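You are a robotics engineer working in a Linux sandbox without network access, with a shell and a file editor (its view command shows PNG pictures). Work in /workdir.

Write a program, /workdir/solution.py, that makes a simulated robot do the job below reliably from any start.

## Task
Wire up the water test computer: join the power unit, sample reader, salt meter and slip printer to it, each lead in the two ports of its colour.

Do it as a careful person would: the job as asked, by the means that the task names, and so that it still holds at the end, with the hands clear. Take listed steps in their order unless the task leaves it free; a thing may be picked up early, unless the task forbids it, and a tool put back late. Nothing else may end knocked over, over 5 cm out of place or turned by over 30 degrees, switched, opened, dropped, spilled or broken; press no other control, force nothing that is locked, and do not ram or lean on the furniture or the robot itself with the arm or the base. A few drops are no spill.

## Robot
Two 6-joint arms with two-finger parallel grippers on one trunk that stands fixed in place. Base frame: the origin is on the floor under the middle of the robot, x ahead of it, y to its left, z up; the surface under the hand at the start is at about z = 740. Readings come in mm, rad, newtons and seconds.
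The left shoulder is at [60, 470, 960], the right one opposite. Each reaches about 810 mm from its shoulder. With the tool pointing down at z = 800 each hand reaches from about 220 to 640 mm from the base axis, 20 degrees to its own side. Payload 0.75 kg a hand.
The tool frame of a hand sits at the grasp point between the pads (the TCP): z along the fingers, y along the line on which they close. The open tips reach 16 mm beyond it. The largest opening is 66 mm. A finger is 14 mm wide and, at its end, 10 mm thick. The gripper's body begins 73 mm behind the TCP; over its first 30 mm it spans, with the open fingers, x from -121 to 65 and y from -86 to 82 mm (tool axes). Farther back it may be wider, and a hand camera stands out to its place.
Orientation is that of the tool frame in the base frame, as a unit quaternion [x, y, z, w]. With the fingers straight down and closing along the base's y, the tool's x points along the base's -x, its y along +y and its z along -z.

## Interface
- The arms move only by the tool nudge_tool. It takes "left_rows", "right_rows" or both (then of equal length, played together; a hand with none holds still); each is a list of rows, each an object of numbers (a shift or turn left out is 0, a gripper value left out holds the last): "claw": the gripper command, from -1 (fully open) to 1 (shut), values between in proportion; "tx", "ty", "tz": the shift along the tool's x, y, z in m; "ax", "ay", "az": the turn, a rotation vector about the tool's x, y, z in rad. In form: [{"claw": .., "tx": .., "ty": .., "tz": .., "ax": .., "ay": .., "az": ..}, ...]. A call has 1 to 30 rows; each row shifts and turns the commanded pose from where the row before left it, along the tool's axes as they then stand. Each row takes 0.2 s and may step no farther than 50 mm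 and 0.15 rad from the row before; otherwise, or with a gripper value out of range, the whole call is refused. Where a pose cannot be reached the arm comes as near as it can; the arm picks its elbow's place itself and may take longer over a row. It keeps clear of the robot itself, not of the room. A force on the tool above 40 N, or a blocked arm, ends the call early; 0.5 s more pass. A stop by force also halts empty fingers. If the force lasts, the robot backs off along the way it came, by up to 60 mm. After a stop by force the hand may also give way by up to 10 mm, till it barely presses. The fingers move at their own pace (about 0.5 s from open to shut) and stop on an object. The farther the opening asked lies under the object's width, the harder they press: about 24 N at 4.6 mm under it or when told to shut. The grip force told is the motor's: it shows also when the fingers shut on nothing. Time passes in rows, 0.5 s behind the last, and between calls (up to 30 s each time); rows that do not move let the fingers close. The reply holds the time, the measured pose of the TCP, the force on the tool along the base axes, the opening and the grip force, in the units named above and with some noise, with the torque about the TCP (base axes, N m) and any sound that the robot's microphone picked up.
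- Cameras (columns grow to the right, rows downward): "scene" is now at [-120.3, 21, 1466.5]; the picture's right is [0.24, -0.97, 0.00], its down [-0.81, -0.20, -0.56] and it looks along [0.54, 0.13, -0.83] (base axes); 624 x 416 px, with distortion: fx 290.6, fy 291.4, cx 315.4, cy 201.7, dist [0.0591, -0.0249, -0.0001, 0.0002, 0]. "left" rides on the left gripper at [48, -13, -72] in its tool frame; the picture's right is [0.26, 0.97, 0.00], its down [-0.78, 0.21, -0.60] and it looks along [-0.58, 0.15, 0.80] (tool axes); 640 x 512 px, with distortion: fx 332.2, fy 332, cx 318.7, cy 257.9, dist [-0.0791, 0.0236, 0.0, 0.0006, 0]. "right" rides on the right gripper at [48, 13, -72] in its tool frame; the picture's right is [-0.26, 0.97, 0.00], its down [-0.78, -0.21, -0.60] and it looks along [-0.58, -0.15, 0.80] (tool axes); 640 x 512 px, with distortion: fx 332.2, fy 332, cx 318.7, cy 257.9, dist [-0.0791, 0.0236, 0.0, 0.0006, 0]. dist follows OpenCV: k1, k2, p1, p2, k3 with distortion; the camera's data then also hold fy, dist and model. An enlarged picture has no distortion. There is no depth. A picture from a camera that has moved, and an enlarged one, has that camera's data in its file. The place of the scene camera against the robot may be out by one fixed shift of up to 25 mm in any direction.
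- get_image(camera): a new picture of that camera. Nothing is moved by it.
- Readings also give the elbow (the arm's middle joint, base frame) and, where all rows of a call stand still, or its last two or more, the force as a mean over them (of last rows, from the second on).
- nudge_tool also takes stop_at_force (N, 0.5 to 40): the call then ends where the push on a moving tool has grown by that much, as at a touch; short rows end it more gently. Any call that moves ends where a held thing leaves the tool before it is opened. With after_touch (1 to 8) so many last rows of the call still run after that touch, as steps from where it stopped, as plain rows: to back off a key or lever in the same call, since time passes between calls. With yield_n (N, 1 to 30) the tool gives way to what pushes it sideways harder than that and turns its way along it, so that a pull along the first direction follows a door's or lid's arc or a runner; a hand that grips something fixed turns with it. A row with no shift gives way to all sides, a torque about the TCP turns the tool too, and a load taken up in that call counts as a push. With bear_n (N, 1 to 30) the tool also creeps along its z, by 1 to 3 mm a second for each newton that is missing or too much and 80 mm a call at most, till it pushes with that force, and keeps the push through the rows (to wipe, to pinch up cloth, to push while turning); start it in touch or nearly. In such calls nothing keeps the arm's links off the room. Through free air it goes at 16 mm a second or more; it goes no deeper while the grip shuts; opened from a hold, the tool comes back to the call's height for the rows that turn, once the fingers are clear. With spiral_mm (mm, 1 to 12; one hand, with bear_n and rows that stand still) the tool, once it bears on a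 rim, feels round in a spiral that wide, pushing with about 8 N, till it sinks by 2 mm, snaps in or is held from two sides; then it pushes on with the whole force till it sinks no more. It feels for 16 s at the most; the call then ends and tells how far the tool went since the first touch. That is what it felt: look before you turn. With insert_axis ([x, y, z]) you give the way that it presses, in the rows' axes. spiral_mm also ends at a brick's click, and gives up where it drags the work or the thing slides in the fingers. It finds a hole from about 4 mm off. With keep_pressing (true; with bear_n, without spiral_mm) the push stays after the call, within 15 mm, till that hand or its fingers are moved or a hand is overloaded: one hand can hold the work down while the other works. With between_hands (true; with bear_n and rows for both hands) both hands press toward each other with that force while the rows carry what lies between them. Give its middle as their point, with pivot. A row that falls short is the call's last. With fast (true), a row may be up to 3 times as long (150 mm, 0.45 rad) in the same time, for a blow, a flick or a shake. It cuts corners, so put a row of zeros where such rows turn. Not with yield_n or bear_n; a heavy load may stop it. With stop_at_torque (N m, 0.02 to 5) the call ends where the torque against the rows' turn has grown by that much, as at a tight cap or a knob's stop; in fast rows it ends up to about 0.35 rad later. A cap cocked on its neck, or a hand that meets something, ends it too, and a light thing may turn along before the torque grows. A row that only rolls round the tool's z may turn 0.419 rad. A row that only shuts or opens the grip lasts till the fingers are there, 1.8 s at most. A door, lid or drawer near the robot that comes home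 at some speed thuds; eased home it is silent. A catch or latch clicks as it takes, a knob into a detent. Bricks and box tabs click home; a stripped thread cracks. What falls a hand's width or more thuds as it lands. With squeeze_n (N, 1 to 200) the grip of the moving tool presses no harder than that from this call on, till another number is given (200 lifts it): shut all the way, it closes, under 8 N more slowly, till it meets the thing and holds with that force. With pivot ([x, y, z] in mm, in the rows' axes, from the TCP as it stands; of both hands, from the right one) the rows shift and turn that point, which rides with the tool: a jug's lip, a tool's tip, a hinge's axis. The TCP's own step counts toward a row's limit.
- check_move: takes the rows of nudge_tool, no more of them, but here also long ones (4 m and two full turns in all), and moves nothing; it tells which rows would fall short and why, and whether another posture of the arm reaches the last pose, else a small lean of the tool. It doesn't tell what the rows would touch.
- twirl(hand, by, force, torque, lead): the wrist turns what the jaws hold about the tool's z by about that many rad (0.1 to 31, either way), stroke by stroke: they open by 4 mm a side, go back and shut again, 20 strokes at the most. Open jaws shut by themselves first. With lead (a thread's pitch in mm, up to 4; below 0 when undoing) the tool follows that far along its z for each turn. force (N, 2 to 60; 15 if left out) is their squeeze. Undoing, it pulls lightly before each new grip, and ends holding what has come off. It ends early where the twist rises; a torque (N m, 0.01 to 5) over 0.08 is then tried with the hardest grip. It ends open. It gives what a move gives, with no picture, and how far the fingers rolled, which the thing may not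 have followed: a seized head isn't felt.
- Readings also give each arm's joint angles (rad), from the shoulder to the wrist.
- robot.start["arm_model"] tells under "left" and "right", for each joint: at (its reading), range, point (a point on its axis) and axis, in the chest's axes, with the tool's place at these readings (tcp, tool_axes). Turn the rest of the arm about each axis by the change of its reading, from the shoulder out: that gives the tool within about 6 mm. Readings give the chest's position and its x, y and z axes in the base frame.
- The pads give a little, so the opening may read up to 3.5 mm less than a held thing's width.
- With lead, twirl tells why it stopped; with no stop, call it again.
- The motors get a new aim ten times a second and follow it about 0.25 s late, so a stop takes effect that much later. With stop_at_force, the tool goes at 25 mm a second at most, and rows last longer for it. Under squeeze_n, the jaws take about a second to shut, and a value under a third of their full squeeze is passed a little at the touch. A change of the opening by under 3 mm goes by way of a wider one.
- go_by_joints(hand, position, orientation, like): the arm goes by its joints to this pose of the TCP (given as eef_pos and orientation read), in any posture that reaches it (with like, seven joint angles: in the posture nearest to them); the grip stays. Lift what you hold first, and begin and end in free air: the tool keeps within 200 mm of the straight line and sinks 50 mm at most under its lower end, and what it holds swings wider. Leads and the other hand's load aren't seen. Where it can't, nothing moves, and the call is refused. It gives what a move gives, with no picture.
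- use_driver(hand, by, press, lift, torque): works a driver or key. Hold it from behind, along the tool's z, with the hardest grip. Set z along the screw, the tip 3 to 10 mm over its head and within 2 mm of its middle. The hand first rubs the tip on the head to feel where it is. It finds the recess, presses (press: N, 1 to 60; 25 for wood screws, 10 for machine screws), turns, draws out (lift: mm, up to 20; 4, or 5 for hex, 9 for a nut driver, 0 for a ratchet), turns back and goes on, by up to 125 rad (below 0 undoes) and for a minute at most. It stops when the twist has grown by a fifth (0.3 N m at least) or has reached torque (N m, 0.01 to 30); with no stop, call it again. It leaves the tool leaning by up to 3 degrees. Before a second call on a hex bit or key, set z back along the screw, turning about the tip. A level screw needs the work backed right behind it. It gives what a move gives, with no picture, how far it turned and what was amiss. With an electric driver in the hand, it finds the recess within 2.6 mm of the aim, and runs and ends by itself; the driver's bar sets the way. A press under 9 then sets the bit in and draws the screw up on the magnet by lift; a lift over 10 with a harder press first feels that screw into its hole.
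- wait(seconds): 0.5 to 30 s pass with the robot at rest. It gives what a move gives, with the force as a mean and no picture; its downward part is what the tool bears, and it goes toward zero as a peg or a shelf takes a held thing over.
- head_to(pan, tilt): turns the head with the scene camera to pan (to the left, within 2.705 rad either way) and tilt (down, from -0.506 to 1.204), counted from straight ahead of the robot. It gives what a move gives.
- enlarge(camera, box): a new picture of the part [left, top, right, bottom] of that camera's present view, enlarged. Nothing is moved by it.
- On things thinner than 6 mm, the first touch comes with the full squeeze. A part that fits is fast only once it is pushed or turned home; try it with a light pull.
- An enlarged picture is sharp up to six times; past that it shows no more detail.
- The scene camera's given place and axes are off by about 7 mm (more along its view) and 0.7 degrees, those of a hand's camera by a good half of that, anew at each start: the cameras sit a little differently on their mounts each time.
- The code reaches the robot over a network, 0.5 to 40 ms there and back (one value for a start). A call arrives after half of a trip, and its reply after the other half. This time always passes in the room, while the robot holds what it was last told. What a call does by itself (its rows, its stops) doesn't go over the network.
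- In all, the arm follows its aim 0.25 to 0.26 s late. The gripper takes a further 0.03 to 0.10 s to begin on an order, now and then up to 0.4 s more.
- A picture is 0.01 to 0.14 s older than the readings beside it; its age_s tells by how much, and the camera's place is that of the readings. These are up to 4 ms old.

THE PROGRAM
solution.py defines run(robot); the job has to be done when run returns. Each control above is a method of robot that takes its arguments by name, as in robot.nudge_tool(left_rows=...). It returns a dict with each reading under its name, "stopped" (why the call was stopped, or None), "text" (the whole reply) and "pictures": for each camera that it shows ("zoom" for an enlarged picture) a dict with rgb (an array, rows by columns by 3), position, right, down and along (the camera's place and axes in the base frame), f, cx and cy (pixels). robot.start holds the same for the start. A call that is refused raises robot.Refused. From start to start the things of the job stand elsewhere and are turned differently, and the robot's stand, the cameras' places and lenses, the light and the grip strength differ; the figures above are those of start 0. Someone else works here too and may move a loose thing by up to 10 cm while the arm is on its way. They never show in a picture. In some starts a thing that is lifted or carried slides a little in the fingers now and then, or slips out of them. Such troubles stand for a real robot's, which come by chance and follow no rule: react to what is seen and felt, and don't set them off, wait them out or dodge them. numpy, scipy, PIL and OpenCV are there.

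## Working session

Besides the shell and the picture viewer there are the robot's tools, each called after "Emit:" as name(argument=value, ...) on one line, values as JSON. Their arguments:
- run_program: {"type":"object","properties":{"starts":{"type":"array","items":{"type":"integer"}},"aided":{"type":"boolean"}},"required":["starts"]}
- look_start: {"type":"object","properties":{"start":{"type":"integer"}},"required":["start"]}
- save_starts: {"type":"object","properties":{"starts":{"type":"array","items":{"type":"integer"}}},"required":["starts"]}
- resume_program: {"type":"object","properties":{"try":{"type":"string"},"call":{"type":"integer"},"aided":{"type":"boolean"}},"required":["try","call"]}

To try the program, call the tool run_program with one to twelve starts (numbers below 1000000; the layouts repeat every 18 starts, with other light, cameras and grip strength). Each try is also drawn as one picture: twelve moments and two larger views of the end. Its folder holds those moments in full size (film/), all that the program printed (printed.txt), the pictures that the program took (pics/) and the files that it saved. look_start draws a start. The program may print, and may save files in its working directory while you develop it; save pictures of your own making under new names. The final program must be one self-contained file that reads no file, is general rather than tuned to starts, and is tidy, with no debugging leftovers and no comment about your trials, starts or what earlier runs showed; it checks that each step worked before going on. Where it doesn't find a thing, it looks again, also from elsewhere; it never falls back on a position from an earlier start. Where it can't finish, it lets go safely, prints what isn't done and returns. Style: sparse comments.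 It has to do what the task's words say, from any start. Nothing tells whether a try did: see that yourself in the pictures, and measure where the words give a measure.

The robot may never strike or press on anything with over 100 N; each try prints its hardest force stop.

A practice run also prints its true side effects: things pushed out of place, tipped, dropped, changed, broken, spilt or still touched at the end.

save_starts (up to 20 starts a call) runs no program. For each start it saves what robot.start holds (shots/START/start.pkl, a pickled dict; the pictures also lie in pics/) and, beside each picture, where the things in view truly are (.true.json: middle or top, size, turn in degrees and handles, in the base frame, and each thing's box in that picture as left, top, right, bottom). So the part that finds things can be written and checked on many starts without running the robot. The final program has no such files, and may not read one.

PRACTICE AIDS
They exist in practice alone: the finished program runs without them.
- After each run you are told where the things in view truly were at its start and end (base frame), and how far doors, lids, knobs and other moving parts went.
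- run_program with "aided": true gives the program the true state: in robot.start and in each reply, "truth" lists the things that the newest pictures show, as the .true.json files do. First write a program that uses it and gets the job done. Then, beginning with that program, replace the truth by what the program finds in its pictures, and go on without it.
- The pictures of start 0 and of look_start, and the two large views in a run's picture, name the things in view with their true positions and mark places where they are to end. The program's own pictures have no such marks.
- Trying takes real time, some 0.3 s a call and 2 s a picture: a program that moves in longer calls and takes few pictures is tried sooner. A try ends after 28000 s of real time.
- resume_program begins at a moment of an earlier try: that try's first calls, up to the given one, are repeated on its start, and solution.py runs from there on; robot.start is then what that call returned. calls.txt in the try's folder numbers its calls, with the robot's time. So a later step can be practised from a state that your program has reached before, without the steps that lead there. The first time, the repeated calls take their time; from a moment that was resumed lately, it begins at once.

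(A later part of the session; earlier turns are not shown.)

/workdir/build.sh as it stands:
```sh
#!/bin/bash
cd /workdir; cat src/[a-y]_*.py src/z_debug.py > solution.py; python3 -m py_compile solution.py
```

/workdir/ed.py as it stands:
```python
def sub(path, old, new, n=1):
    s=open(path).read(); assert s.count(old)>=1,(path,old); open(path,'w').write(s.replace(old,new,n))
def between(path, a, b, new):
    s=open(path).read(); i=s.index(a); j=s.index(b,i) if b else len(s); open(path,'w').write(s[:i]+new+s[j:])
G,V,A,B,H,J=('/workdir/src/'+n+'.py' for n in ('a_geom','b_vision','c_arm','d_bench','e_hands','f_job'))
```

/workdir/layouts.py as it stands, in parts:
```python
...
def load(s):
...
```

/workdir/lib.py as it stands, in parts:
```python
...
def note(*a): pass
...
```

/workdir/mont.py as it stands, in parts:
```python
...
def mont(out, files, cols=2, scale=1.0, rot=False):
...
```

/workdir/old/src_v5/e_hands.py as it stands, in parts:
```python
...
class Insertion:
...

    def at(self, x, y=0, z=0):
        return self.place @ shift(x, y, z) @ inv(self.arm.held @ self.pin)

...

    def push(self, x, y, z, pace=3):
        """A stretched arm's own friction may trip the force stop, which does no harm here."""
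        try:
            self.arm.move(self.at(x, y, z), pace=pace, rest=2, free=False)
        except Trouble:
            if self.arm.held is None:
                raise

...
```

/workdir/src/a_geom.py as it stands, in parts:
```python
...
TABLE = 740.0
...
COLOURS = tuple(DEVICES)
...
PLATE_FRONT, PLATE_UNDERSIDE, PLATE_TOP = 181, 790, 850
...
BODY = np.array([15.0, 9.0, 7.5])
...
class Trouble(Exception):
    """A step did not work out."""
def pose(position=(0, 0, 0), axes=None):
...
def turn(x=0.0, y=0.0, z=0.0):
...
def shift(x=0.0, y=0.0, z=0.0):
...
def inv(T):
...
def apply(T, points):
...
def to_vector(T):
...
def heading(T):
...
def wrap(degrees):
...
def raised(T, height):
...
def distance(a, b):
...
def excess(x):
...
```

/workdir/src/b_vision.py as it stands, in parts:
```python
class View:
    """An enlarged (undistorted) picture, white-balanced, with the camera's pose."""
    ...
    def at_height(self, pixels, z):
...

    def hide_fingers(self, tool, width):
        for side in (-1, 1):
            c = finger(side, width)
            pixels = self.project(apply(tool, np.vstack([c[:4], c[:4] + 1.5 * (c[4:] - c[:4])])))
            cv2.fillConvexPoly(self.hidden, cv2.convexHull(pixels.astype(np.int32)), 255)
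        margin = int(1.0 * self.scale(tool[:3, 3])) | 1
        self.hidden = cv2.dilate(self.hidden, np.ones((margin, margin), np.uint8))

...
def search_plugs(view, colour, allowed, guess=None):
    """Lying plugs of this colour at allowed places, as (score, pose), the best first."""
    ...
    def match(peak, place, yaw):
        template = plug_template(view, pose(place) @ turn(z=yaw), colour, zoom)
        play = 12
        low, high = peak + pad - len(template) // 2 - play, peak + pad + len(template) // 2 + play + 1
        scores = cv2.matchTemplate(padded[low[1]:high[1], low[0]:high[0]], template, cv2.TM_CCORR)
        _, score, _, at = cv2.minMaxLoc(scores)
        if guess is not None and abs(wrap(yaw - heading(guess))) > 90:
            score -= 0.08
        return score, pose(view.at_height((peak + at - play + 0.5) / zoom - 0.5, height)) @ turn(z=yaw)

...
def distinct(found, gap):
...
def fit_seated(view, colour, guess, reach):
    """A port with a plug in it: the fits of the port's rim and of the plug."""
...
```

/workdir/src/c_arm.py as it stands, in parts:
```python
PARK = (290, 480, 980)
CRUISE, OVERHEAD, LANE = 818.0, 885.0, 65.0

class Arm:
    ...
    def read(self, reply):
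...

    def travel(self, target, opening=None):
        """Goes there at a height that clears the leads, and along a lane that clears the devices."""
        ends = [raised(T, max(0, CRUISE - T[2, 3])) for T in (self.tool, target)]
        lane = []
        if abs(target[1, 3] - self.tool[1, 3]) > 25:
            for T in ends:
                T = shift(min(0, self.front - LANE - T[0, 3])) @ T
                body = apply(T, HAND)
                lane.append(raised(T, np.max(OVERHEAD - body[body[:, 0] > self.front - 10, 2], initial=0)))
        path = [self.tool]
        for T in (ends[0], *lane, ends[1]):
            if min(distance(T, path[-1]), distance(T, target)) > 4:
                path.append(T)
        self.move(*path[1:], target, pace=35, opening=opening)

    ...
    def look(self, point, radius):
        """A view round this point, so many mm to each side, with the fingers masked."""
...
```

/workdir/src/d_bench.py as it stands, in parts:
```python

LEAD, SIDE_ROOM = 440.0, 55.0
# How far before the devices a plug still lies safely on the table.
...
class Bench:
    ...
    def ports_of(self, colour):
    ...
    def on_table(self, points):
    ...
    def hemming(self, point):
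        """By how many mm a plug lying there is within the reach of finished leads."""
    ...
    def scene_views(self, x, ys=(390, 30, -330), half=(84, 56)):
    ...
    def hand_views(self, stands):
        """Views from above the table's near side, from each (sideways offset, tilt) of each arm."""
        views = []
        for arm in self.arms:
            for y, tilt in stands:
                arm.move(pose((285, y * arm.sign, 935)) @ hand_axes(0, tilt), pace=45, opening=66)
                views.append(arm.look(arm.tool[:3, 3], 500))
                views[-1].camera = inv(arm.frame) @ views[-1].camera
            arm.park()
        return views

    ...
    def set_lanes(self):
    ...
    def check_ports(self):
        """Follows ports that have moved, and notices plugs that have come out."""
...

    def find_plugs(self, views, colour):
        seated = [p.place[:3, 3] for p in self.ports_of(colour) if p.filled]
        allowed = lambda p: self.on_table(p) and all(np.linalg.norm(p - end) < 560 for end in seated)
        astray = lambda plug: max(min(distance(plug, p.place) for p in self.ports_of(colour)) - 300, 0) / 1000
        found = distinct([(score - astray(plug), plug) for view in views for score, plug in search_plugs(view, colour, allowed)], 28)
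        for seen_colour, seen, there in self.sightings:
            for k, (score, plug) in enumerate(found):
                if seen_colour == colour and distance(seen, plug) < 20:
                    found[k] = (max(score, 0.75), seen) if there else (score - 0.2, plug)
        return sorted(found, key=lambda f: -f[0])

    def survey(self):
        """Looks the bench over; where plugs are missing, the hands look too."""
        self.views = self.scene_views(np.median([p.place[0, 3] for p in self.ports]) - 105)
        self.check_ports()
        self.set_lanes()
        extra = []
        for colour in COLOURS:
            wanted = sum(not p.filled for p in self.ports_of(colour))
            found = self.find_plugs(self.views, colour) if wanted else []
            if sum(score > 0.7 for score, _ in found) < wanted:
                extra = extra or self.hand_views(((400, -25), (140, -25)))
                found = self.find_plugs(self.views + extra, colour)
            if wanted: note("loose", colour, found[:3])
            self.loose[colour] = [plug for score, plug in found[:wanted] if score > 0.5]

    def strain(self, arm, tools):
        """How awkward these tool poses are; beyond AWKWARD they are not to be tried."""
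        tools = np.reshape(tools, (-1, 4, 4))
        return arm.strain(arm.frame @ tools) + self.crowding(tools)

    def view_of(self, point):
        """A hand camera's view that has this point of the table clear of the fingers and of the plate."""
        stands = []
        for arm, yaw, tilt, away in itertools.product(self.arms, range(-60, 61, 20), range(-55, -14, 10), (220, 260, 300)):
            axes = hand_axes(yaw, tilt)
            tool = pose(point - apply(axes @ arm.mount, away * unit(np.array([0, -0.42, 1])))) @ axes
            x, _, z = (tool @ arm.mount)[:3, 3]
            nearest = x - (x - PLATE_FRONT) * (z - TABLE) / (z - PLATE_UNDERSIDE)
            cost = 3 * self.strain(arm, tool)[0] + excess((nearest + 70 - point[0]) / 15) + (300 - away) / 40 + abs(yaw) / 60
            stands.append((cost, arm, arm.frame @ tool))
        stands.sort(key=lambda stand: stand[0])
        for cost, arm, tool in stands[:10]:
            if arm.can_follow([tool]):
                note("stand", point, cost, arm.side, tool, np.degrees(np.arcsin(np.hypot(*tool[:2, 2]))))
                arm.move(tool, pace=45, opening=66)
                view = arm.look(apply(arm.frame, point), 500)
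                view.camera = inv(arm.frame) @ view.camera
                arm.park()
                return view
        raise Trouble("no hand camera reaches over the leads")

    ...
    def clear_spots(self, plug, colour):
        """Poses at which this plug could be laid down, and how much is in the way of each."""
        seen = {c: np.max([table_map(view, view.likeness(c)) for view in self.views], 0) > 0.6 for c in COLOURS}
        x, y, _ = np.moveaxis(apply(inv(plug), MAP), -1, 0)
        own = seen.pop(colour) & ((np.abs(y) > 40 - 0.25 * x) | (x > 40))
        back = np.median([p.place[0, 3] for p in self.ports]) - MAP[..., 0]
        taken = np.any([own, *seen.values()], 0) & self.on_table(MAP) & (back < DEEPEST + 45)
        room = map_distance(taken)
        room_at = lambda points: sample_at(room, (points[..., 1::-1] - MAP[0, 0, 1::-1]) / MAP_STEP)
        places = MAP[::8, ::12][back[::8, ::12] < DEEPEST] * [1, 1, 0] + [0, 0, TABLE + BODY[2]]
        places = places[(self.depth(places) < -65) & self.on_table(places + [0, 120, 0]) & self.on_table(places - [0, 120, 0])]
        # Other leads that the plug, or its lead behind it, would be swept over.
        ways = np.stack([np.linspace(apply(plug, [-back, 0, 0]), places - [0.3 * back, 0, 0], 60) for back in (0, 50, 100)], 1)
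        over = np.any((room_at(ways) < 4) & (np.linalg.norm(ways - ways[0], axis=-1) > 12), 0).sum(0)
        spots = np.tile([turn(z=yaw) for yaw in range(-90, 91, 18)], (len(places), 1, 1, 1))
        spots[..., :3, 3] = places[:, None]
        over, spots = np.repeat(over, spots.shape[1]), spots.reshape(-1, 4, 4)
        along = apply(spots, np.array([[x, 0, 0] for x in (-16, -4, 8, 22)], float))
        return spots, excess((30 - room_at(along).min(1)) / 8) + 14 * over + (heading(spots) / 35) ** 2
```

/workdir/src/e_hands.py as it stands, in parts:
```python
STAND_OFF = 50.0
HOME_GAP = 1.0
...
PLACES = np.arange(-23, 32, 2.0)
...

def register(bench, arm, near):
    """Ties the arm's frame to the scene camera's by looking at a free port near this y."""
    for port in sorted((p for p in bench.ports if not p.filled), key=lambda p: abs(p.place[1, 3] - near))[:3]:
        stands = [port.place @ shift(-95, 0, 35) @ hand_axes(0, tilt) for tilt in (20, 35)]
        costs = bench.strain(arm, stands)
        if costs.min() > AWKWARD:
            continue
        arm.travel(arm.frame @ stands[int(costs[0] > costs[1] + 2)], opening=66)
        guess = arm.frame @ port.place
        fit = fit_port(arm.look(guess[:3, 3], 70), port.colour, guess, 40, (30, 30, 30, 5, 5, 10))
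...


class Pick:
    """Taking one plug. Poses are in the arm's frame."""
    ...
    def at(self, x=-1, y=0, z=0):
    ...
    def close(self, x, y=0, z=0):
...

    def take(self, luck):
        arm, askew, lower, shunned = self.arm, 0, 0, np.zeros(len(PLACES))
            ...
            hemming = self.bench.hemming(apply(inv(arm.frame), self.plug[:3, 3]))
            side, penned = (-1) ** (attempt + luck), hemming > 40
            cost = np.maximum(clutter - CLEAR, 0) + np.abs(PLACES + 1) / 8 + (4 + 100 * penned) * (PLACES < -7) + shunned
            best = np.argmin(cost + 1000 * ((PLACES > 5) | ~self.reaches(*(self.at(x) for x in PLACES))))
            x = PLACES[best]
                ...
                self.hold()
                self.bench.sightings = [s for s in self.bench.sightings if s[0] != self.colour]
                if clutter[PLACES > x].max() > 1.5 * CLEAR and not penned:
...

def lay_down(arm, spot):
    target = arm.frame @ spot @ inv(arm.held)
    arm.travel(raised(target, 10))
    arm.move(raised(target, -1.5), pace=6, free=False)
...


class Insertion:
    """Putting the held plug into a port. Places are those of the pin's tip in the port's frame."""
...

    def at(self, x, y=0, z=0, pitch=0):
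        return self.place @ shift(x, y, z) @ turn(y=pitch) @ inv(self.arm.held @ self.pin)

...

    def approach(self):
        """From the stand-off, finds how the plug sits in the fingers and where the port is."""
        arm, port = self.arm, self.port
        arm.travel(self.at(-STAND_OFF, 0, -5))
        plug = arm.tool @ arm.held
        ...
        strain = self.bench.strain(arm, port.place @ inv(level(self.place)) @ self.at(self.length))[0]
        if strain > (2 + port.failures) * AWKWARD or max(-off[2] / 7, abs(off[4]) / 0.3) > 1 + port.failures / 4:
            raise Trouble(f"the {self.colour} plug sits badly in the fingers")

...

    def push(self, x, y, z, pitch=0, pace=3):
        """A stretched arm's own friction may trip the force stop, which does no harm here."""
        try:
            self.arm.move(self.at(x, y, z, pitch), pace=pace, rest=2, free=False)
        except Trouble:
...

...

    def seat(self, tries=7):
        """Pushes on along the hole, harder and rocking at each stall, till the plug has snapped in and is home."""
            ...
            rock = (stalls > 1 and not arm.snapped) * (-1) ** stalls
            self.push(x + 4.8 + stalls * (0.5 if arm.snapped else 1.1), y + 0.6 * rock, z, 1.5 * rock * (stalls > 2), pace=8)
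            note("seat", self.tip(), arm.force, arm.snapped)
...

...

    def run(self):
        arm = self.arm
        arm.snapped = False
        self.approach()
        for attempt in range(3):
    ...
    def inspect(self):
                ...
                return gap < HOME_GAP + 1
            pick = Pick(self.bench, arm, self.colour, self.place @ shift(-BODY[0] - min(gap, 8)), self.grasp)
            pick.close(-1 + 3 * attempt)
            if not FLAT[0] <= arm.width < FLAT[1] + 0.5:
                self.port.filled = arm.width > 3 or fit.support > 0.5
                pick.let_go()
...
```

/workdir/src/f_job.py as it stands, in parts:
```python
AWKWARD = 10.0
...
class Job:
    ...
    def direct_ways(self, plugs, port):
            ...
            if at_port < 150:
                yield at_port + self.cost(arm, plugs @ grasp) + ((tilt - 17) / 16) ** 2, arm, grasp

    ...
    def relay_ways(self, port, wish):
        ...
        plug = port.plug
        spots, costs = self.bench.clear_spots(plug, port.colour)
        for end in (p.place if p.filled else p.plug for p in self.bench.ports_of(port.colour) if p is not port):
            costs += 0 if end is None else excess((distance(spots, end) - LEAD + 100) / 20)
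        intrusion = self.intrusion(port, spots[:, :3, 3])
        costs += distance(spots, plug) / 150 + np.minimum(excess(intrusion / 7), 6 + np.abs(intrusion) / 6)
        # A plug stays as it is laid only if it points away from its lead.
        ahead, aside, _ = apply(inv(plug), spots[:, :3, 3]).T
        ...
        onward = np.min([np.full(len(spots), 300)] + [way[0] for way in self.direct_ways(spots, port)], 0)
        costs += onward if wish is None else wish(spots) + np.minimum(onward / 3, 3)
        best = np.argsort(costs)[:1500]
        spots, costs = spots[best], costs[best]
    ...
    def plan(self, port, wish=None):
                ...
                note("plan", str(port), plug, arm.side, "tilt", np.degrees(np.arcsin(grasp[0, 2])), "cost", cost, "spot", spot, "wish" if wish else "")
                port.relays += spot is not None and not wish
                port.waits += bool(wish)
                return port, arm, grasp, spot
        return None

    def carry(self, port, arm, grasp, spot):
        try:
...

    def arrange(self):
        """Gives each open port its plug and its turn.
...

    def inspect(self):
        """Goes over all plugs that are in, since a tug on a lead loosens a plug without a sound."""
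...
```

```bash
cd /workdir; cat > e1.py <<'E'
from ed import *
# high arc
sub(A,'CRUISE, OVERHEAD, LANE = 818.0, 885.0, 65.0','CRUISE, HIGH, OVERHEAD, LANE = 818.0, 965.0, 885.0, 65.0')
sub(A,'''    def travel(self, target, opening=None):
        """Goes there at a height that clears the leads, and along a lane that clears the devices."""
        ends = [raised(T, max(0, CRUISE - T[2, 3])) for T in (self.tool, target)]
''','''    def above(self, T, height):
        """The pose raised to this height, or as far toward it as is easy for the arm."""
        poses = np.array([raised(T, max(0, z - T[2, 3])) for z in np.linspace(CRUISE, height, 8)])
        strain = self.strain(poses)
        return poses[np.flatnonzero(strain < strain[0] + 2)[-1]]

    def travel(self, target, opening=None, height=CRUISE):
        """Goes there at a height that clears the leads, and along a lane that clears the devices."""
        ends = [self.above(T, height) for T in (self.tool, target)]
''')
sub(H,'''def lay_down(arm, spot):
    target = arm.frame @ spot @ inv(arm.held)
    arm.travel(raised(target, 10))''','''def lay_down(arm, spot, height=CRUISE):
    target = arm.frame @ spot @ inv(arm.held)
    arm.travel(raised(target, 10), height=height)''')
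sub(H,'''    def approach(self):''','''    def approach(self, height):''')
sub(H,'arm.travel(self.at(-STAND_OFF, 0, -5))','arm.travel(self.at(-STAND_OFF, 0, -5), height=height)')
sub(H,'''    def run(self):
        arm = self.arm
        arm.snapped = False
        self.approach()''','''    def run(self, height):
        arm = self.arm
        arm.snapped = False
        self.approach(height)''')
between(J,'    def carry(self','    def arrange','''    def carrying_height(self, port):
        """Lifted high, a lead that is in at its other end does not sweep the table, but it lifts what lies across it."""
        other, = (p for p in self.bench.ports_of(port.colour) if p is not port)
        across = self.bench.hemming(other.place[:3, 3]) > SIDE_ROOM and self.bench.hemming(port.plug[:3, 3]) < PENNED
        return HIGH if other.filled and not across else CRUISE

    def carry(self, port, arm, grasp, spot):
        try:
            if port.failures and spot is None:
                register(self.bench, arm, port.place[1, 3])
            foremost = BODY[0] - 7.5 - front_edge(grasp) if spot is None else 5
            Pick(self.bench, arm, port.colour, arm.frame @ port.plug, grasp).take(foremost, port.failures)
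            if spot is None:
                Insertion(self.bench, arm, port, grasp).run(self.carrying_height(port))
            else:
                lay_down(arm, spot, self.carrying_height(port))
        except Trouble:
            port.failures += 1
            raise

''')
sub(B,'LEAD, SIDE_ROOM = 440.0, 55.0','LEAD, SIDE_ROOM, PENNED = 440.0, 55.0, 40.0')
sub(H,'hemming > 40','hemming > PENNED')
# grip place
sub(H,'''def register(''','''def front_edge(grasp):
    """How far forward in the plug's frame the fingers reach, up to the height of a device."""
    return apply(grasp, [[-7, 0, 16], [-28, 0, -44]])[:, 0].max()


def register(''')
sub(H,'def take(self, luck):','def take(self, foremost, luck):')
sub(H,'np.abs(PLACES + 1) / 8','np.abs(PLACES + 3) / 8')
sub(H,'((PLACES > 5) |','((PLACES > foremost) |')
sub(H,'''        if strain > (2 + port.failures) * AWKWARD or max(-off[2] / 7, abs(off[4]) / 0.3) > 1 + port.failures / 4:''',
'''        askew = max(-off[2] / 7, abs(off[4]) / 0.3, front_edge(inv(arm.held)) / (BODY[0] - 2))
        note("front edge", front_edge(inv(arm.held)))
        if strain > (2 + port.failures) * AWKWARD or askew > 1 + port.failures / 4:''')
sub(H,'pick.close(-1 + 3 * attempt)','pick.close(-4 + 3 * attempt)')
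sub(J,'+ ((tilt - 17) / 16) ** 2, arm, grasp','+ ((tilt - 22) / 16) ** 2, arm, grasp')
# no pitch rocking
sub(H,'''    def at(self, x, y=0, z=0, pitch=0):
        return self.place @ shift(x, y, z) @ turn(y=pitch) @ inv(self.arm.held @ self.pin)''','''    def at(self, x, y=0, z=0):
        return self.place @ shift(x, y, z) @ inv(self.arm.held @ self.pin)''')
sub(H,'def push(self, x, y, z, pitch=0, pace=3):','def push(self, x, y, z, pace=3):')
sub(H,'self.at(x, y, z, pitch), pace=pace','self.at(x, y, z), pace=pace')
sub(H,'y + 0.6 * rock, z, 1.5 * rock * (stalls > 2), pace=8)','y + 0.6 * rock, z, pace=8)')
sub(H,'def seat(self, tries=7)','def seat(self, tries=6)')
# inspection of a turned device
between(H,'''    def inspect(self):''','''            pick = Pick(self.bench''','''    def gap(self):
        """Looks from above how far the plug stands off the face, which may have shifted and turned; and how sure that is."""
        arm = self.arm
        for radius, reach, yaws in ((45, 10, [0]), (90, 45, range(-24, 25, 8)), (45, 10, [0, -5, 5])):
            plug = self.place @ shift(-BODY[0])
            arm.travel(raised(plug @ self.grasp, 50), opening=62)
            view = arm.look(plug[:3, 3], radius)
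            fits = [fit_seated(view, self.colour, self.place @ turn(z=yaw), reach) for yaw in yaws]
            rim, fit = max(fits, key=lambda pair: pair[0].support + pair[1].support)
            gap = -(inv(rim.pose) @ fit.pose)[0, 3] - BODY[0]
            note("inspect", str(self.port), "gap", gap, rim.support, rim.count, fit.support, to_vector(inv(self.place) @ rim.pose), to_vector(inv(rim.pose) @ fit.pose)[1:])
            if rim.support > 0.7:
                self.place = pose(rim.pose[:3, 3]) @ turn(z=heading(rim.pose) - heading(self.place)) @ pose(axes=self.place[:3, :3])
            if rim.support > 0.8 and radius < 90:
                return gap, fit.support
        raise Trouble(f"{self.port} is not where it was")

    def inspect(self):
        """Looks whether the plug is still home, and presses it home if it is not."""
        arm = self.arm
        for attempt in range(3):
            gap, support = self.gap()
            if gap < HOME_GAP + 0.5 * attempt or attempt == 2:
                return gap < HOME_GAP + 1
''')
sub(H,'arm.width > 3 or fit.support > 0.5','arm.width > 3 or support > 0.5')
# relays
sub(J,'''        spots, costs = self.bench.clear_spots(plug, port.colour)
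''','''        spots, costs, swept = self.bench.clear_spots(plug, port.colour)
''')
sub(J,'''        intrusion = self.intrusion(port, spots[:, :3, 3])
        costs += distance(spots, plug) / 150 + np.minimum(excess(intrusion / 7), 6 + np.abs(intrusion) / 6)
''','''        costs += distance(spots, plug) / 150
''')
sub(J,'''        costs += onward if wish is None else wish(spots) + np.minimum(onward / 3, 3)
''','''        if wish:
            intrusion = self.intrusion(port, spots[:, :3, 3])
            costs += wish(spots) + 14 * swept + np.minimum(excess(intrusion / 7), 6 + np.abs(intrusion) / 6) + np.minimum(onward / 3, 3)
        else:
            costs += onward + swept + np.clip(self.bench.hemming(spots[:, :3, 3]) - PENNED, 0, 30) / 10
''')
sub(B,'''        """Poses at which this plug could be laid down, and how much is in the way of each."""''','''        """Poses at which this plug could be laid down, how much is in the way at each, and over how much it would be swept."""''')
sub(B,'return spots, excess((30 - room_at(along).min(1)) / 8) + 14 * over + (heading(spots) / 35) ** 2','return spots, excess((30 - room_at(along).min(1)) / 8) + (heading(spots) / 35) ** 2, over')
sub(J,'''                port.relays += spot is not None and not wish
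''','''                port.relays += spot is not None and not wish
                port.failures += spot is not None and port.relays > 3
''')
# plug search
sub(V,'''    def hide_fingers(''','''    def hide_plate(self):
        eye = self.camera[:3, 3]
        edge = max(PLATE_FRONT + (PLATE_FRONT - eye[0]) * (z - TABLE) / (eye[2] - z) for z in (PLATE_TOP, PLATE_UNDERSIDE))
        pixels = np.moveaxis(np.indices(self.grey.shape)[::-1], 0, -1)
        self.hidden[self.at_height(pixels, TABLE)[..., 0] < edge] = 255

    def hide_fingers(''')
E
python3 e1.py; ./build.sh; cat > pl.py <<'E'
from ba import *
ims=[]
for run,n in (('021_start79',None),('021_start73',None)):
    ns=sorted(int(f.split('/s')[-1][:-4]) for f in glob.glob(f'runs/{run}/dbg/s*.pkl'))[4]
    v=View(pickle.load(open(f'runs/{run}/dbg/s{ns:03d}.pkl','rb'))); v.hide_plate()
    im=np.clip(v.rgb[...,::-1],0,255).astype(np.uint8).copy(); im[v.hidden>0,2]=200; ims.append(im)
    L=open(f'runs/{run}/log.txt').read().split('\n')
    for l in [l for l in L if ' stand ' in l][:1]:
        p=int(l.split()[1][1:])+1; d=pickle.load(open(f'runs/{run}/dbg/{p:03d}.pkl','rb')); v=View(d['pic'],d['camera']); v.hide_plate()
        im=np.clip(v.rgb[...,::-1],0,255).astype(np.uint8).copy(); im[v.hidden>0,2]=200; ims.append(im)
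mont('v/m.png',ims,4,0.55)
E
cat ba.py | head -20; cat lib.py; python3 pl.py
```

```text
# before/after scene strips round the moves that match a pattern
import pickle,cv2,numpy as np,glob,re,sys
from lib import *
def strip(run,call,after):
    ns=sorted(int(f[-7:-4]) if f[-8]=='s' else int(f[-8:-4]) for f in glob.glob(f'runs/{run}/dbg/s*.pkl'))
    ns=[n for n in ns if n>call][:3] if after else [n for n in ns if n<call][-3:]
    xs=np.arange(620,180,-1.25); ys=np.arange(560,-520,-1.25)
    P=np.stack(np.meshgrid(xs,ys,[748],indexing='ij'),-1)[:,:,0]
    out=np.zeros(P.shape[:2]+(3,),np.float32)
    for n in ns:
        p=pickle.load(open(f'runs/{run}/dbg/s{n:03d}.pkl','rb')); v=View(p); px=v.project(P).astype(np.float32)
        im=cv2.remap(v.rgb,px,None,cv2.INTER_LINEAR); m=im.min(2)>0
        m=cv2.erode(m.astype(np.uint8),np.ones((3,3)))>0; out[m]=im[m]
    im=(255*(np.clip(out[...,::-1],0,255)/255)**0.75).astype(np.uint8).copy()
    cv2.putText(im,f'{run} {call}{"+" if after else "-"}',(3,18),0,0.7,(0,255,255),2); return im
if __name__=='__main__':
    pat=sys.argv[1]; ims=[]; a,b=map(int,sys.argv[2].split(':'))
    for run in sys.argv[3:]:
        c=[int(l[1:].split()[0]) for l in open(f'runs/{run}/log.txt') if re.search('plan '+pat,l)]
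        if c: ims+=[strip(run,c[0],0)[40:,a:b],strip(run,c[-1],1)[40:,a:b]]
import glob, pickle
for f in sorted(glob.glob('/workdir/src/[a-y]_*.py')): exec(open(f).read())
from mont import mont
def note(*a): pass
np.set_printoptions(suppress=True, linewidth=200, precision=2)
def draw(view,T,outlines,img=None,col=(0,255,0),gamma=0.75):
    if img is None: img=(255*(np.clip(view.rgb[...,::-1],0,255)/255)**gamma).astype(np.uint8).copy()
    for o in outlines:
        P,n=o(view,T); px=view.project(apply(T,P))
        for p,s in zip(px,view.shows(px)): cv2.circle(img,tuple(np.clip(p*4,-1e5,1e5).astype(int)),5,col if s else (255,0,255),-1,shift=2)
    return img
```

View /workdir/v/m.png

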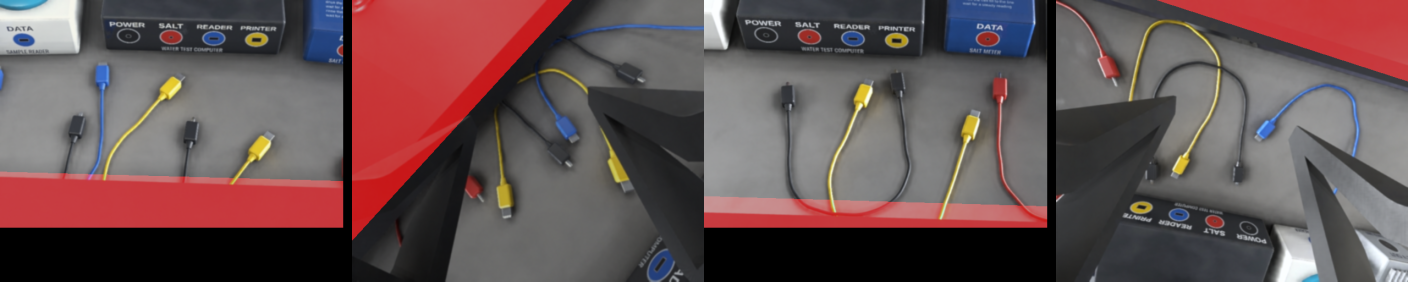

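```bash
cd /workdir; cat > e2.py <<'E'
from ed import *
sub(V,'def hide_plate(self):','def hide_plate(self, margin):')
sub(V,'[..., 0] < edge] = 255','[..., 0] < edge + margin] = 255')
between(B,'    def find_plugs(','    def strain(','''    def find_plugs(self, views, colour):
        seated = [p.place[:3, 3] for p in self.ports_of(colour) if p.filled]
        allowed = lambda p: self.on_table(p) and all(np.linalg.norm(p - end) < 560 for end in seated)
        odd = lambda plug: (max(min(distance(plug, p.place) for p in self.ports_of(colour)) - 300, 0) / 1000
                            + 0.08 * (abs(heading(plug)) > 100))
        found = distinct([(score - odd(plug), plug) for view in views for score, plug in search_plugs(view, colour, allowed)], 28)
        for seen_colour, seen, there in self.sightings:
            for k, (score, plug) in enumerate(found):
                if seen_colour == colour and distance(seen, plug) < 20:
                    found[k] = (max(score, 0.75), seen) if there else (score - 0.2, plug)
        return sorted(found, key=lambda f: -f[0])

    def verify(self, colour, plug):
        """Has a hand camera look at what may be a plug."""
        view = self.view_of(plug[:3, 3], 110)
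        view.hide_plate(30)
        found = search_plugs(view, colour, lambda p: np.linalg.norm(p - plug[:3, 3]) < 55)
        score, seen = max(found, key=lambda f: f[0], default=(0, plug))
        note("verify", colour, plug, score, seen)
        self.sightings.append((colour, pose(plug[:3, 3], seen[:3, :3]), score > 0.68))

    def survey(self):
        """Looks the bench over; where plugs are missing, the hands look too."""
        self.views = self.scene_views(np.median([p.place[0, 3] for p in self.ports]) - 105)
        for view in self.views:
            view.hide_plate(-12)
        self.check_ports()
        self.set_lanes()
        extra = []
        for colour in COLOURS:
            wanted = sum(not p.filled for p in self.ports_of(colour))
            found = self.find_plugs(self.views, colour) if wanted else []
            for score, plug in found[:wanted + 1]:
                known = any(c == colour and distance(seen, plug) < 20 for c, seen, _ in self.sightings)
                if score <= 0.7 and not known and sum(s > 0.7 for s, _ in found) < wanted:
                    self.verify(colour, plug)
                    found = self.find_plugs(self.views, colour)
            if sum(score > 0.7 for score, _ in found) < wanted:
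                extra = extra or self.hand_views(((400, -25), (140, -25)))
                found = self.find_plugs(self.views + extra, colour)
            if wanted: note("loose", colour, found[:3])
            self.loose[colour] = [plug for score, plug in found[:wanted] if score > 0.5]

''')
sub(B,'''                views[-1].camera = inv(arm.frame) @ views[-1].camera
''','''                views[-1].camera = inv(arm.frame) @ views[-1].camera
                views[-1].hide_plate(30)
''')
sub(B,'def view_of(self, point):','def view_of(self, point, radius=500):')
sub(B,'arm.look(apply(arm.frame, point), 500)','arm.look(apply(arm.frame, point), radius)')
sub(H,'[s for s in self.bench.sightings if s[0] != self.colour]','[s for s in self.bench.sightings if s[0] != self.colour or not s[2]]')
sub(V,'''        if guess is not None and abs(wrap(yaw - heading(guess))) > 90:
            score -= 0.08
''','''        score -= 0.08 * (abs(wrap(yaw - (0 if guess is None else heading(guess)))) > 100)
''')
sub(B,'''        odd = lambda plug: (max(min(distance(plug, p.place) for p in self.ports_of(colour)) - 300, 0) / 1000
                            + 0.08 * (abs(heading(plug)) > 100))
''','''        astray = lambda plug: max(min(distance(plug, p.place) for p in self.ports_of(colour)) - 300, 0) / 1000
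''')
sub(B,'score - odd(plug)','score - astray(plug)')
E
python3 e2.py; ./build.sh; grep -n "mass > 0.55" src/b_vision.py; python3 - <<'E'
import re
s=open('/workdir/t25.py').read()
print('clear_spots' in s)
E
time python3 t25.py 0 7 9
```

```text
314:    peaks = np.argwhere((blob == ndimage.maximum_filter(blob, 11)) & (mass > 0.55))
False
 0 redLw(190,-110,0°r14) redR bluL yelRw(82,-146,0°r14) yelLr(154,34,18°l14) yelL blaR blaL yelR bluRr(118,34,-18°l0) bluR redL
 7 redLw(210,-150,0°r-15) redRr(121,-420,-72°r-15) redR bluRw(66,66,-18°l20) bluL bluRw(174,120,0°l0) blaR yelLr(66,30,0°l14) yelL blaL yelRr(150,-60,0°r0) yelR bluRr(138,66,0°l0) bluR redLr(150,-42,0°r-15) redL
 9 redLw(211,-189,-18°r14) redR bluRw(208,170,18°l14) bluL yelLw(135,44,0°l14) blaR yelLr(213,-27,0°l14) yelL blaL yelR bluR redL
real	0m47.757s
user	0m44.396s
sys	0m3.501s
```

```bash
cd /workdir; cat > e3.py <<'E'
from ed import *
between(B,'''        view = self.view_of(plug[:3, 3], 110)''','''    def survey(''','''        self.sightings.append((colour, plug, False))
        view = self.view_of(plug[:3, 3], 110)
        view.hide_plate(30)
        found = search_plugs(view, colour, lambda p: np.linalg.norm(p - plug[:3, 3]) < 55)
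        note("verify", colour, plug, found[:2])
        if found and found[0][0] > 0.68:
            self.sightings[-1] = colour, pose(plug[:3, 3], found[0][1][:3, :3]), True

''')
E
python3 e3.py; ./build.sh; df -h /workdir | tail -1; du -sh runs
```

```text
/dev/vda        252G  6.9G   75G   9% /
5.5G	runs
```

Emit:
run_program(starts=[91,87,85,86,80,84])

```text
start 91: the program ran to its end; ended at 640 s after 464 calls; force stops 1, the hardest at 40 N; side effects: none; picture: runs/022_start91/film.png
truly, at the start (base frame, mm): blue lead middle [264.0, 435.0, 743.0]; blue plug middle [396.0, 491.0, 747.0], turned -100.0 degrees; blue plug middle [370.0, 339.0, 747.0], turned -100.0 degrees; black lead middle [285.0, 62.0, 744.0]; black plug middle [391.0, 155.0, 747.0], turned -82.0 degrees; black plug middle [418.0, 4.0, 747.0], turned -82.0 degrees; yellow lead middle [256.0, 14.0, 743.0]; yellow plug middle [397.0, 51.0, 747.0], turned -107.0 degrees; yellow plug middle [349.0, -96.0, 747.0], turned -108.0 degrees; red lead middle [287.0, -207.0, 743.0]; red plug middle [415.0, -139.0, 747.0], turned -94.0 degrees; red plug middle [403.0, -293.0, 747.0], turned -94.0 degrees; salt meter middle [550.0, -128.0, 780.0], turned -94.0 degrees; test computer middle [546.0, 98.0, 877.0], turned -92.0 degrees; slip printer middle [533.0, -280.0, 805.0], turned -96.0 degrees; sample reader middle [549.0, 330.0, 791.0], turned -91.0 degrees
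truly, at the end (base frame, mm): blue lead middle [352.0, 204.0, 757.0]; blue plug middle [458.0, 331.0, 780.0], turned -91.0 degrees; blue plug middle [455.0, 69.0, 780.0], turned -92.0 degrees; black lead middle [351.0, 332.0, 758.0]; black plug middle [446.0, 473.0, 780.0], turned -92.0 degrees; black plug middle [459.0, 193.0, 780.0], turned -92.0 degrees; yellow lead middle [346.0, -125.0, 758.0]; yellow plug middle [455.0, 7.0, 780.0], turned -91.0 degrees; yellow plug middle [445.0, -271.0, 780.0], turned -96.0 degrees; red lead middle [351.0, 4.0, 758.0]; red plug middle [459.0, 131.0, 780.0], turned -91.0 degrees; red plug middle [463.0, -121.0, 780.0], turned -94.0 degrees; power unit middle [536.0, 469.0, 783.0], turned -92.0 degrees; sample reader middle [549.0, 330.0, 791.0], turned -91.0 degrees; slip printer middle [533.0, -280.0, 805.0], turned -96.0 degrees; reagent tablet box middle [300.0, 790.0, 748.0], turned 7.0 degrees
All four leads are plugged in.

start 87: the program ran to its end; ended at 1357 s after 945 calls; force stops 5, the hardest at 40 N; side effects: none; picture: runs/022_start87/film.png
truly, at the start (base frame, mm): blue lead middle [248.0, 426.0, 742.0]; blue plug middle [376.0, 490.0, 747.0], turned -96.0 degrees; blue plug middle [360.0, 337.0, 747.0], turned -96.0 degrees; black lead middle [336.0, 28.0, 743.0]; black plug middle [414.0, 151.0, 747.0], turned -66.0 degrees; black plug middle [475.0, 10.0, 747.0], turned -67.0 degrees; yellow lead middle [285.0, 17.0, 744.0]; yellow plug middle [422.0, 68.0, 747.0], turned -100.0 degrees; yellow plug middle [390.0, -77.0, 747.0], turned -99.0 degrees; red lead middle [332.0, -165.0, 743.0]; red plug middle [468.0, -116.0, 747.0], turned -102.0 degrees; red plug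 middle [436.0, -266.0, 747.0], turned -102.0 degrees; sample reader middle [600.0, 328.0, 791.0], turned -93.0 degrees; power unit middle [588.0, 478.0, 783.0], turned -87.0 degrees; test computer middle [597.0, 96.0, 877.0], turned -90.0 degrees; salt meter middle [605.0, -122.0, 780.0], turned -90.0 degrees
truly, at the end (base frame, mm): blue lead middle [419.0, 190.0, 775.0]; blue plug middle [510.0, 332.0, 780.0], turned -92.0 degrees; blue plug middle [464.0, -12.0, 757.0], turned -142.0 degrees; black lead middle [420.0, 294.0, 775.0]; black plug middle [484.0, 207.0, 779.0], turned -95.0 degrees; black plug middle [496.0, 472.0, 780.0], turned -84.0 degrees; yellow lead middle [405.0, 82.0, 764.0]; yellow plug middle [468.0, 22.0, 779.0], turned -96.0 degrees; yellow plug middle [431.0, -40.0, 751.0], turned -147.0 degrees; red lead middle [403.0, -4.0, 785.0]; red plug middle [479.0, 145.0, 780.0], turned -95.0 degrees; red plug middle [505.0, -75.0, 780.0], turned -108.0 degrees; power unit middle [588.0, 478.0, 783.0], turned -87.0 degrees; reagent tablet box middle [350.0, 790.0, 748.0], turned 7.0 degrees; sample reader middle [600.0, 328.0, 791.0], turned -93.0 degrees; slip printer middle [598.0, -278.0, 805.0], turned -96.0 degrees
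truly, parts that move: white mailer right inner wall turns from 90 (shut) to 0 (open) degrees: 0 at the start, 0 to 0 on the way, 0 at the end
Trouble: the plug slipped out of the fingers.
Trouble: the plug slipped out of the fingers.
Trouble: the right arm was stopped: stopped in row 6 (right hand): the force on the tool passed its limit at 40 N (the readings are from after the stop); the commanded pose is now the measured one.
Trouble: the red port of the computer is not where it was.
Trouble: the red port of the computer is not where it was.
Trouble: the red port of the computer is not where it was.
Not done: no plug is surely home in the blue port of the computer, the red port of the computer, the yellow port of the slip printer.

start 85: the program ran to its end; ended at 785 s after 555 calls; force stops 3, the hardest at 40 N; side effects: none; picture: runs/022_start85/film.png
truly, at the start (base frame, mm): blue lead middle [249.0, 338.0, 743.0]; blue plug middle [368.0, 417.0, 747.0], turned -89.0 degrees; blue plug middle [370.0, 263.0, 747.0], turned -89.0 degrees; black lead middle [252.0, 119.0, 744.0]; black plug middle [402.0, 142.0, 747.0], turned -113.0 degrees; black plug middle [326.0, 7.0, 747.0], turned -112.0 degrees; yellow lead middle [237.0, 53.0, 743.0]; yellow plug middle [379.0, 81.0, 747.0], turned -110.0 degrees; yellow plug middle [324.0, -63.0, 747.0], turned -111.0 degrees; red lead middle [280.0, -157.0, 743.0]; red plug middle [420.0, -119.0, 747.0], turned -107.0 degrees; red plug middle [375.0, -266.0, 747.0], turned -107.0 degrees; sample reader middle [541.0, 237.0, 791.0], turned -91.0 degrees; test computer middle [551.0, 6.0, 877.0], turned -89.0 degrees; salt meter middle [547.0, -206.0, 780.0], turned -90.0 degrees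; power unit middle [550.0, 399.0, 783.0], turned -93.0 degrees
truly, at the end (base frame, mm): blue lead middle [352.0, 106.0, 756.0]; blue plug middle [450.0, 238.0, 780.0], turned -91.0 degrees; blue plug middle [461.0, -26.0, 780.0], turned -90.0 degrees; black lead middle [365.0, 252.0, 760.0]; black plug middle [460.0, 404.0, 780.0], turned -93.0 degrees; black plug middle [460.0, 98.0, 780.0], turned -90.0 degrees; yellow lead middle [364.0, -229.0, 757.0]; yellow plug middle [464.0, -88.0, 780.0], turned -89.0 degrees; yellow plug middle [467.0, -376.0, 780.0], turned -90.0 degrees; red lead middle [350.0, -87.0, 758.0]; red plug middle [463.0, 36.0, 780.0], turned -89.0 degrees; red plug middle [459.0, -206.0, 780.0], turned -90.0 degrees; reagent tablet box middle [300.0, 690.0, 748.0], turned 7.0 degrees; power unit middle [550.0, 399.0, 783.0], turned -93.0 degrees; slip printer middle [555.0, -376.0, 805.0], turned -90.0 degrees; sample reader middle [541.0, 237.0, 791.0], turned -91.0 degrees
truly, parts that move: white mailer right inner wall turns from 90 (shut) to 0 (open) degrees: 0 at the start, 0 to 0 on the way, 0 at the end
Trouble: the red plug lies otherwise than it seemed.
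All four leads are plugged in.

start 86: the program ran to its end; ended at 575 s after 448 calls; force stops 2, the hardest at 40 N; side effects: none; picture: runs/022_start86/film.png
truly, at the start (base frame, mm): blue lead middle [302.0, 380.0, 743.0]; blue plug middle [406.0, 479.0, 747.0], turned -79.0 degrees; blue plug middle [435.0, 327.0, 747.0], turned -79.0 degrees; black lead middle [268.0, 113.0, 744.0]; black plug middle [391.0, 185.0, 747.0], turned -91.0 degrees; black plug middle [386.0, 31.0, 747.0], turned -95.0 degrees; yellow lead middle [323.0, 18.0, 743.0]; yellow plug middle [442.0, 100.0, 747.0], turned -88.0 degrees; yellow plug middle [449.0, -54.0, 747.0], turned -87.0 degrees; red lead middle [308.0, -292.0, 743.0]; red plug middle [378.0, -165.0, 747.0], turned -61.0 degrees; red plug middle [453.0, -300.0, 747.0], turned -61.0 degrees; salt meter middle [590.0, -124.0, 780.0], turned -89.0 degrees; test computer middle [597.0, 102.0, 877.0], turned -93.0 degrees; slip printer middle [605.0, -276.0, 805.0], turned -90.0 degrees; sample reader middle [600.0, 347.0, 791.0], turned -86.0 degrees
truly, at the end (base frame, mm): blue lead middle [402.0, 209.0, 757.0]; blue plug middle [510.0, 340.0, 780.0], turned -86.0 degrees; blue plug middle [505.0, 76.0, 780.0], turned -93.0 degrees; black lead middle [411.0, 345.0, 757.0]; black plug middle [508.0, 498.0, 780.0], turned -81.0 degrees; black plug middle [512.0, 200.0, 780.0], turned -93.0 degrees; yellow lead middle [410.0, -130.0, 758.0]; yellow plug middle [503.0, 14.0, 780.0], turned -93.0 degrees; yellow plug middle [516.0, -276.0, 780.0], turned -90.0 degrees; red lead middle [399.0, 6.0, 757.0]; red plug middle [510.0, 138.0, 779.0], turned -92.0 degrees; red plug middle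 [502.0, -125.0, 780.0], turned -89.0 degrees; power unit middle [597.0, 513.0, 783.0], turned -81.0 degrees; sample reader middle [600.0, 347.0, 791.0], turned -86.0 degrees; reagent tablet box middle [350.0, 790.0, 748.0], turned 7.0 degrees; slip printer middle [605.0, -276.0, 805.0], turned -90.0 degrees
truly, parts that move: white mailer right inner wall turns from 90 (shut) to 0 (open) degrees: 0 at the start, 0 to 0 on the way, 0 at the end
All four leads are plugged in.

start 80: the program ran to its end; ended at 513 s after 398 calls; force stops 2, the hardest at 40 N; side effects: none; picture: runs/022_start80/film.png
truly, at the start (base frame, mm): blue lead middle [206.0, 247.0, 743.0]; blue plug middle [334.0, 309.0, 747.0], turned -97.0 degrees; blue plug middle [316.0, 156.0, 747.0], turned -97.0 degrees; black lead middle [285.0, 191.0, 743.0]; black plug middle [428.0, 194.0, 747.0], turned -121.0 degrees; black plug middle [348.0, 62.0, 747.0], turned -121.0 degrees; yellow lead middle [244.0, -139.0, 743.0]; yellow plug middle [341.0, -31.0, 747.0], turned -74.0 degrees; yellow plug middle [382.0, -180.0, 747.0], turned -74.0 degrees; red lead middle [171.0, -227.0, 741.0]; red plug middle [289.0, -142.0, 748.0], turned -87.0 degrees; red plug middle [297.0, -296.0, 747.0], turned -87.0 degrees; salt meter middle [529.0, -227.0, 780.0], turned -88.0 degrees; test computer middle [548.0, -1.0, 877.0], turned -88.0 degrees; slip printer middle [549.0, -381.0, 805.0], turned -84.0 degrees; sample reader middle [555.0, 238.0, 791.0], turned -90.0 degrees
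truly, at the end (base frame, mm): blue lead middle [360.0, 102.0, 757.0]; blue plug middle [464.0, 238.0, 780.0], turned -90.0 degrees; blue plug middle [459.0, -35.0, 780.0], turned -88.0 degrees; black lead middle [356.0, 221.0, 757.0]; black plug middle [457.0, 381.0, 780.0], turned -68.0 degrees; black plug middle [454.0, 89.0, 780.0], turned -88.0 degrees; yellow lead middle [363.0, -247.0, 760.0]; yellow plug middle [464.0, -97.0, 780.0], turned -87.0 degrees; yellow plug middle [461.0, -390.0, 780.0], turned -84.0 degrees; red lead middle [342.0, -103.0, 756.0]; red plug middle [459.0, 27.0, 780.0], turned -88.0 degrees; red plug middle [441.0, -230.0, 780.0], turned -88.0 degrees; reagent tablet box middle [300.0, 690.0, 748.0], turned 7.0 degrees; power unit middle [541.0, 415.0, 783.0], turned -69.0 degrees; slip printer middle [549.0, -381.0, 805.0], turned -84.0 degrees; salt meter middle [529.0, -227.0, 780.0], turned -88.0 degrees
truly, parts that move: white mailer right inner wall turns from 90 (shut) to 0 (open) degrees: 0 at the start, 0 to 0 on the way, 0 at the end
Trouble: no red plug lies where it was seen.
All four leads are plugged in.

start 84: the program ran to its end; ended at 503 s after 384 calls; force stops 1, the hardest at 40 N; side effects: none; picture: runs/022_start84/film.png
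truly, at the start (base frame, mm): blue lead middle [219.0, 164.0, 741.0]; blue plug middle [339.0, 241.0, 747.0], turned -90.0 degrees; blue plug middle [338.0, 87.0, 747.0], turned -90.0 degrees; black lead middle [296.0, 118.0, 743.0]; black plug middle [440.0, 115.0, 747.0], turned -124.0 degrees; black plug middle [351.0, -12.0, 747.0], turned -122.0 degrees; yellow lead middle [290.0, -139.0, 744.0]; yellow plug middle [427.0, -95.0, 747.0], turned -104.0 degrees; yellow plug middle [389.0, -244.0, 747.0], turned -104.0 degrees; red lead middle [308.0, -279.0, 743.0]; red plug middle [415.0, -180.0, 747.0], turned -80.0 degrees; red plug middle [441.0, -331.0, 747.0], turned -80.0 degrees; sample reader middle [600.0, 195.0, 791.0], turned -90.0 degrees; test computer middle [599.0, -49.0, 877.0], turned -88.0 degrees; salt meter middle [591.0, -265.0, 780.0], turned -91.0 degrees; power unit middle [591.0, 356.0, 783.0], turned -80.0 degrees
truly, at the end (base frame, mm): blue lead middle [409.0, 56.0, 757.0]; blue plug middle [510.0, 195.0, 780.0], turned -90.0 degrees; blue plug middle [510.0, -83.0, 780.0], turned -88.0 degrees; black lead middle [406.0, 182.0, 757.0]; black plug middle [502.0, 340.0, 780.0], turned -80.0 degrees; black plug middle [505.0, 41.0, 780.0], turned -89.0 degrees; yellow lead middle [411.0, -285.0, 760.0]; yellow plug middle [515.0, -145.0, 780.0], turned -87.0 degrees; yellow plug middle [516.0, -426.0, 781.0], turned -90.0 degrees; red lead middle [396.0, -145.0, 757.0]; red plug middle [510.0, -21.0, 780.0], turned -88.0 degrees; red plug middle [503.0, -264.0, 780.0], turned -91.0 degrees; reagent tablet box middle [350.0, 640.0, 748.0], turned 7.0 degrees; slip printer middle [605.0, -426.0, 805.0], turned -90.0 degrees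; white mailer right inner wall middle [369.0, 757.0, 741.0], turned to 0.0 degrees (shut 90.0, open 0.0); power unit middle [591.0, 356.0, 783.0], turned -80.0 degrees
truly, parts that move: white mailer right inner wall turns from 90 (shut) to 0 (open) degrees: 0 at the start, 0 to 0 on the way, 0 at the end
All four leads are plugged in.
```

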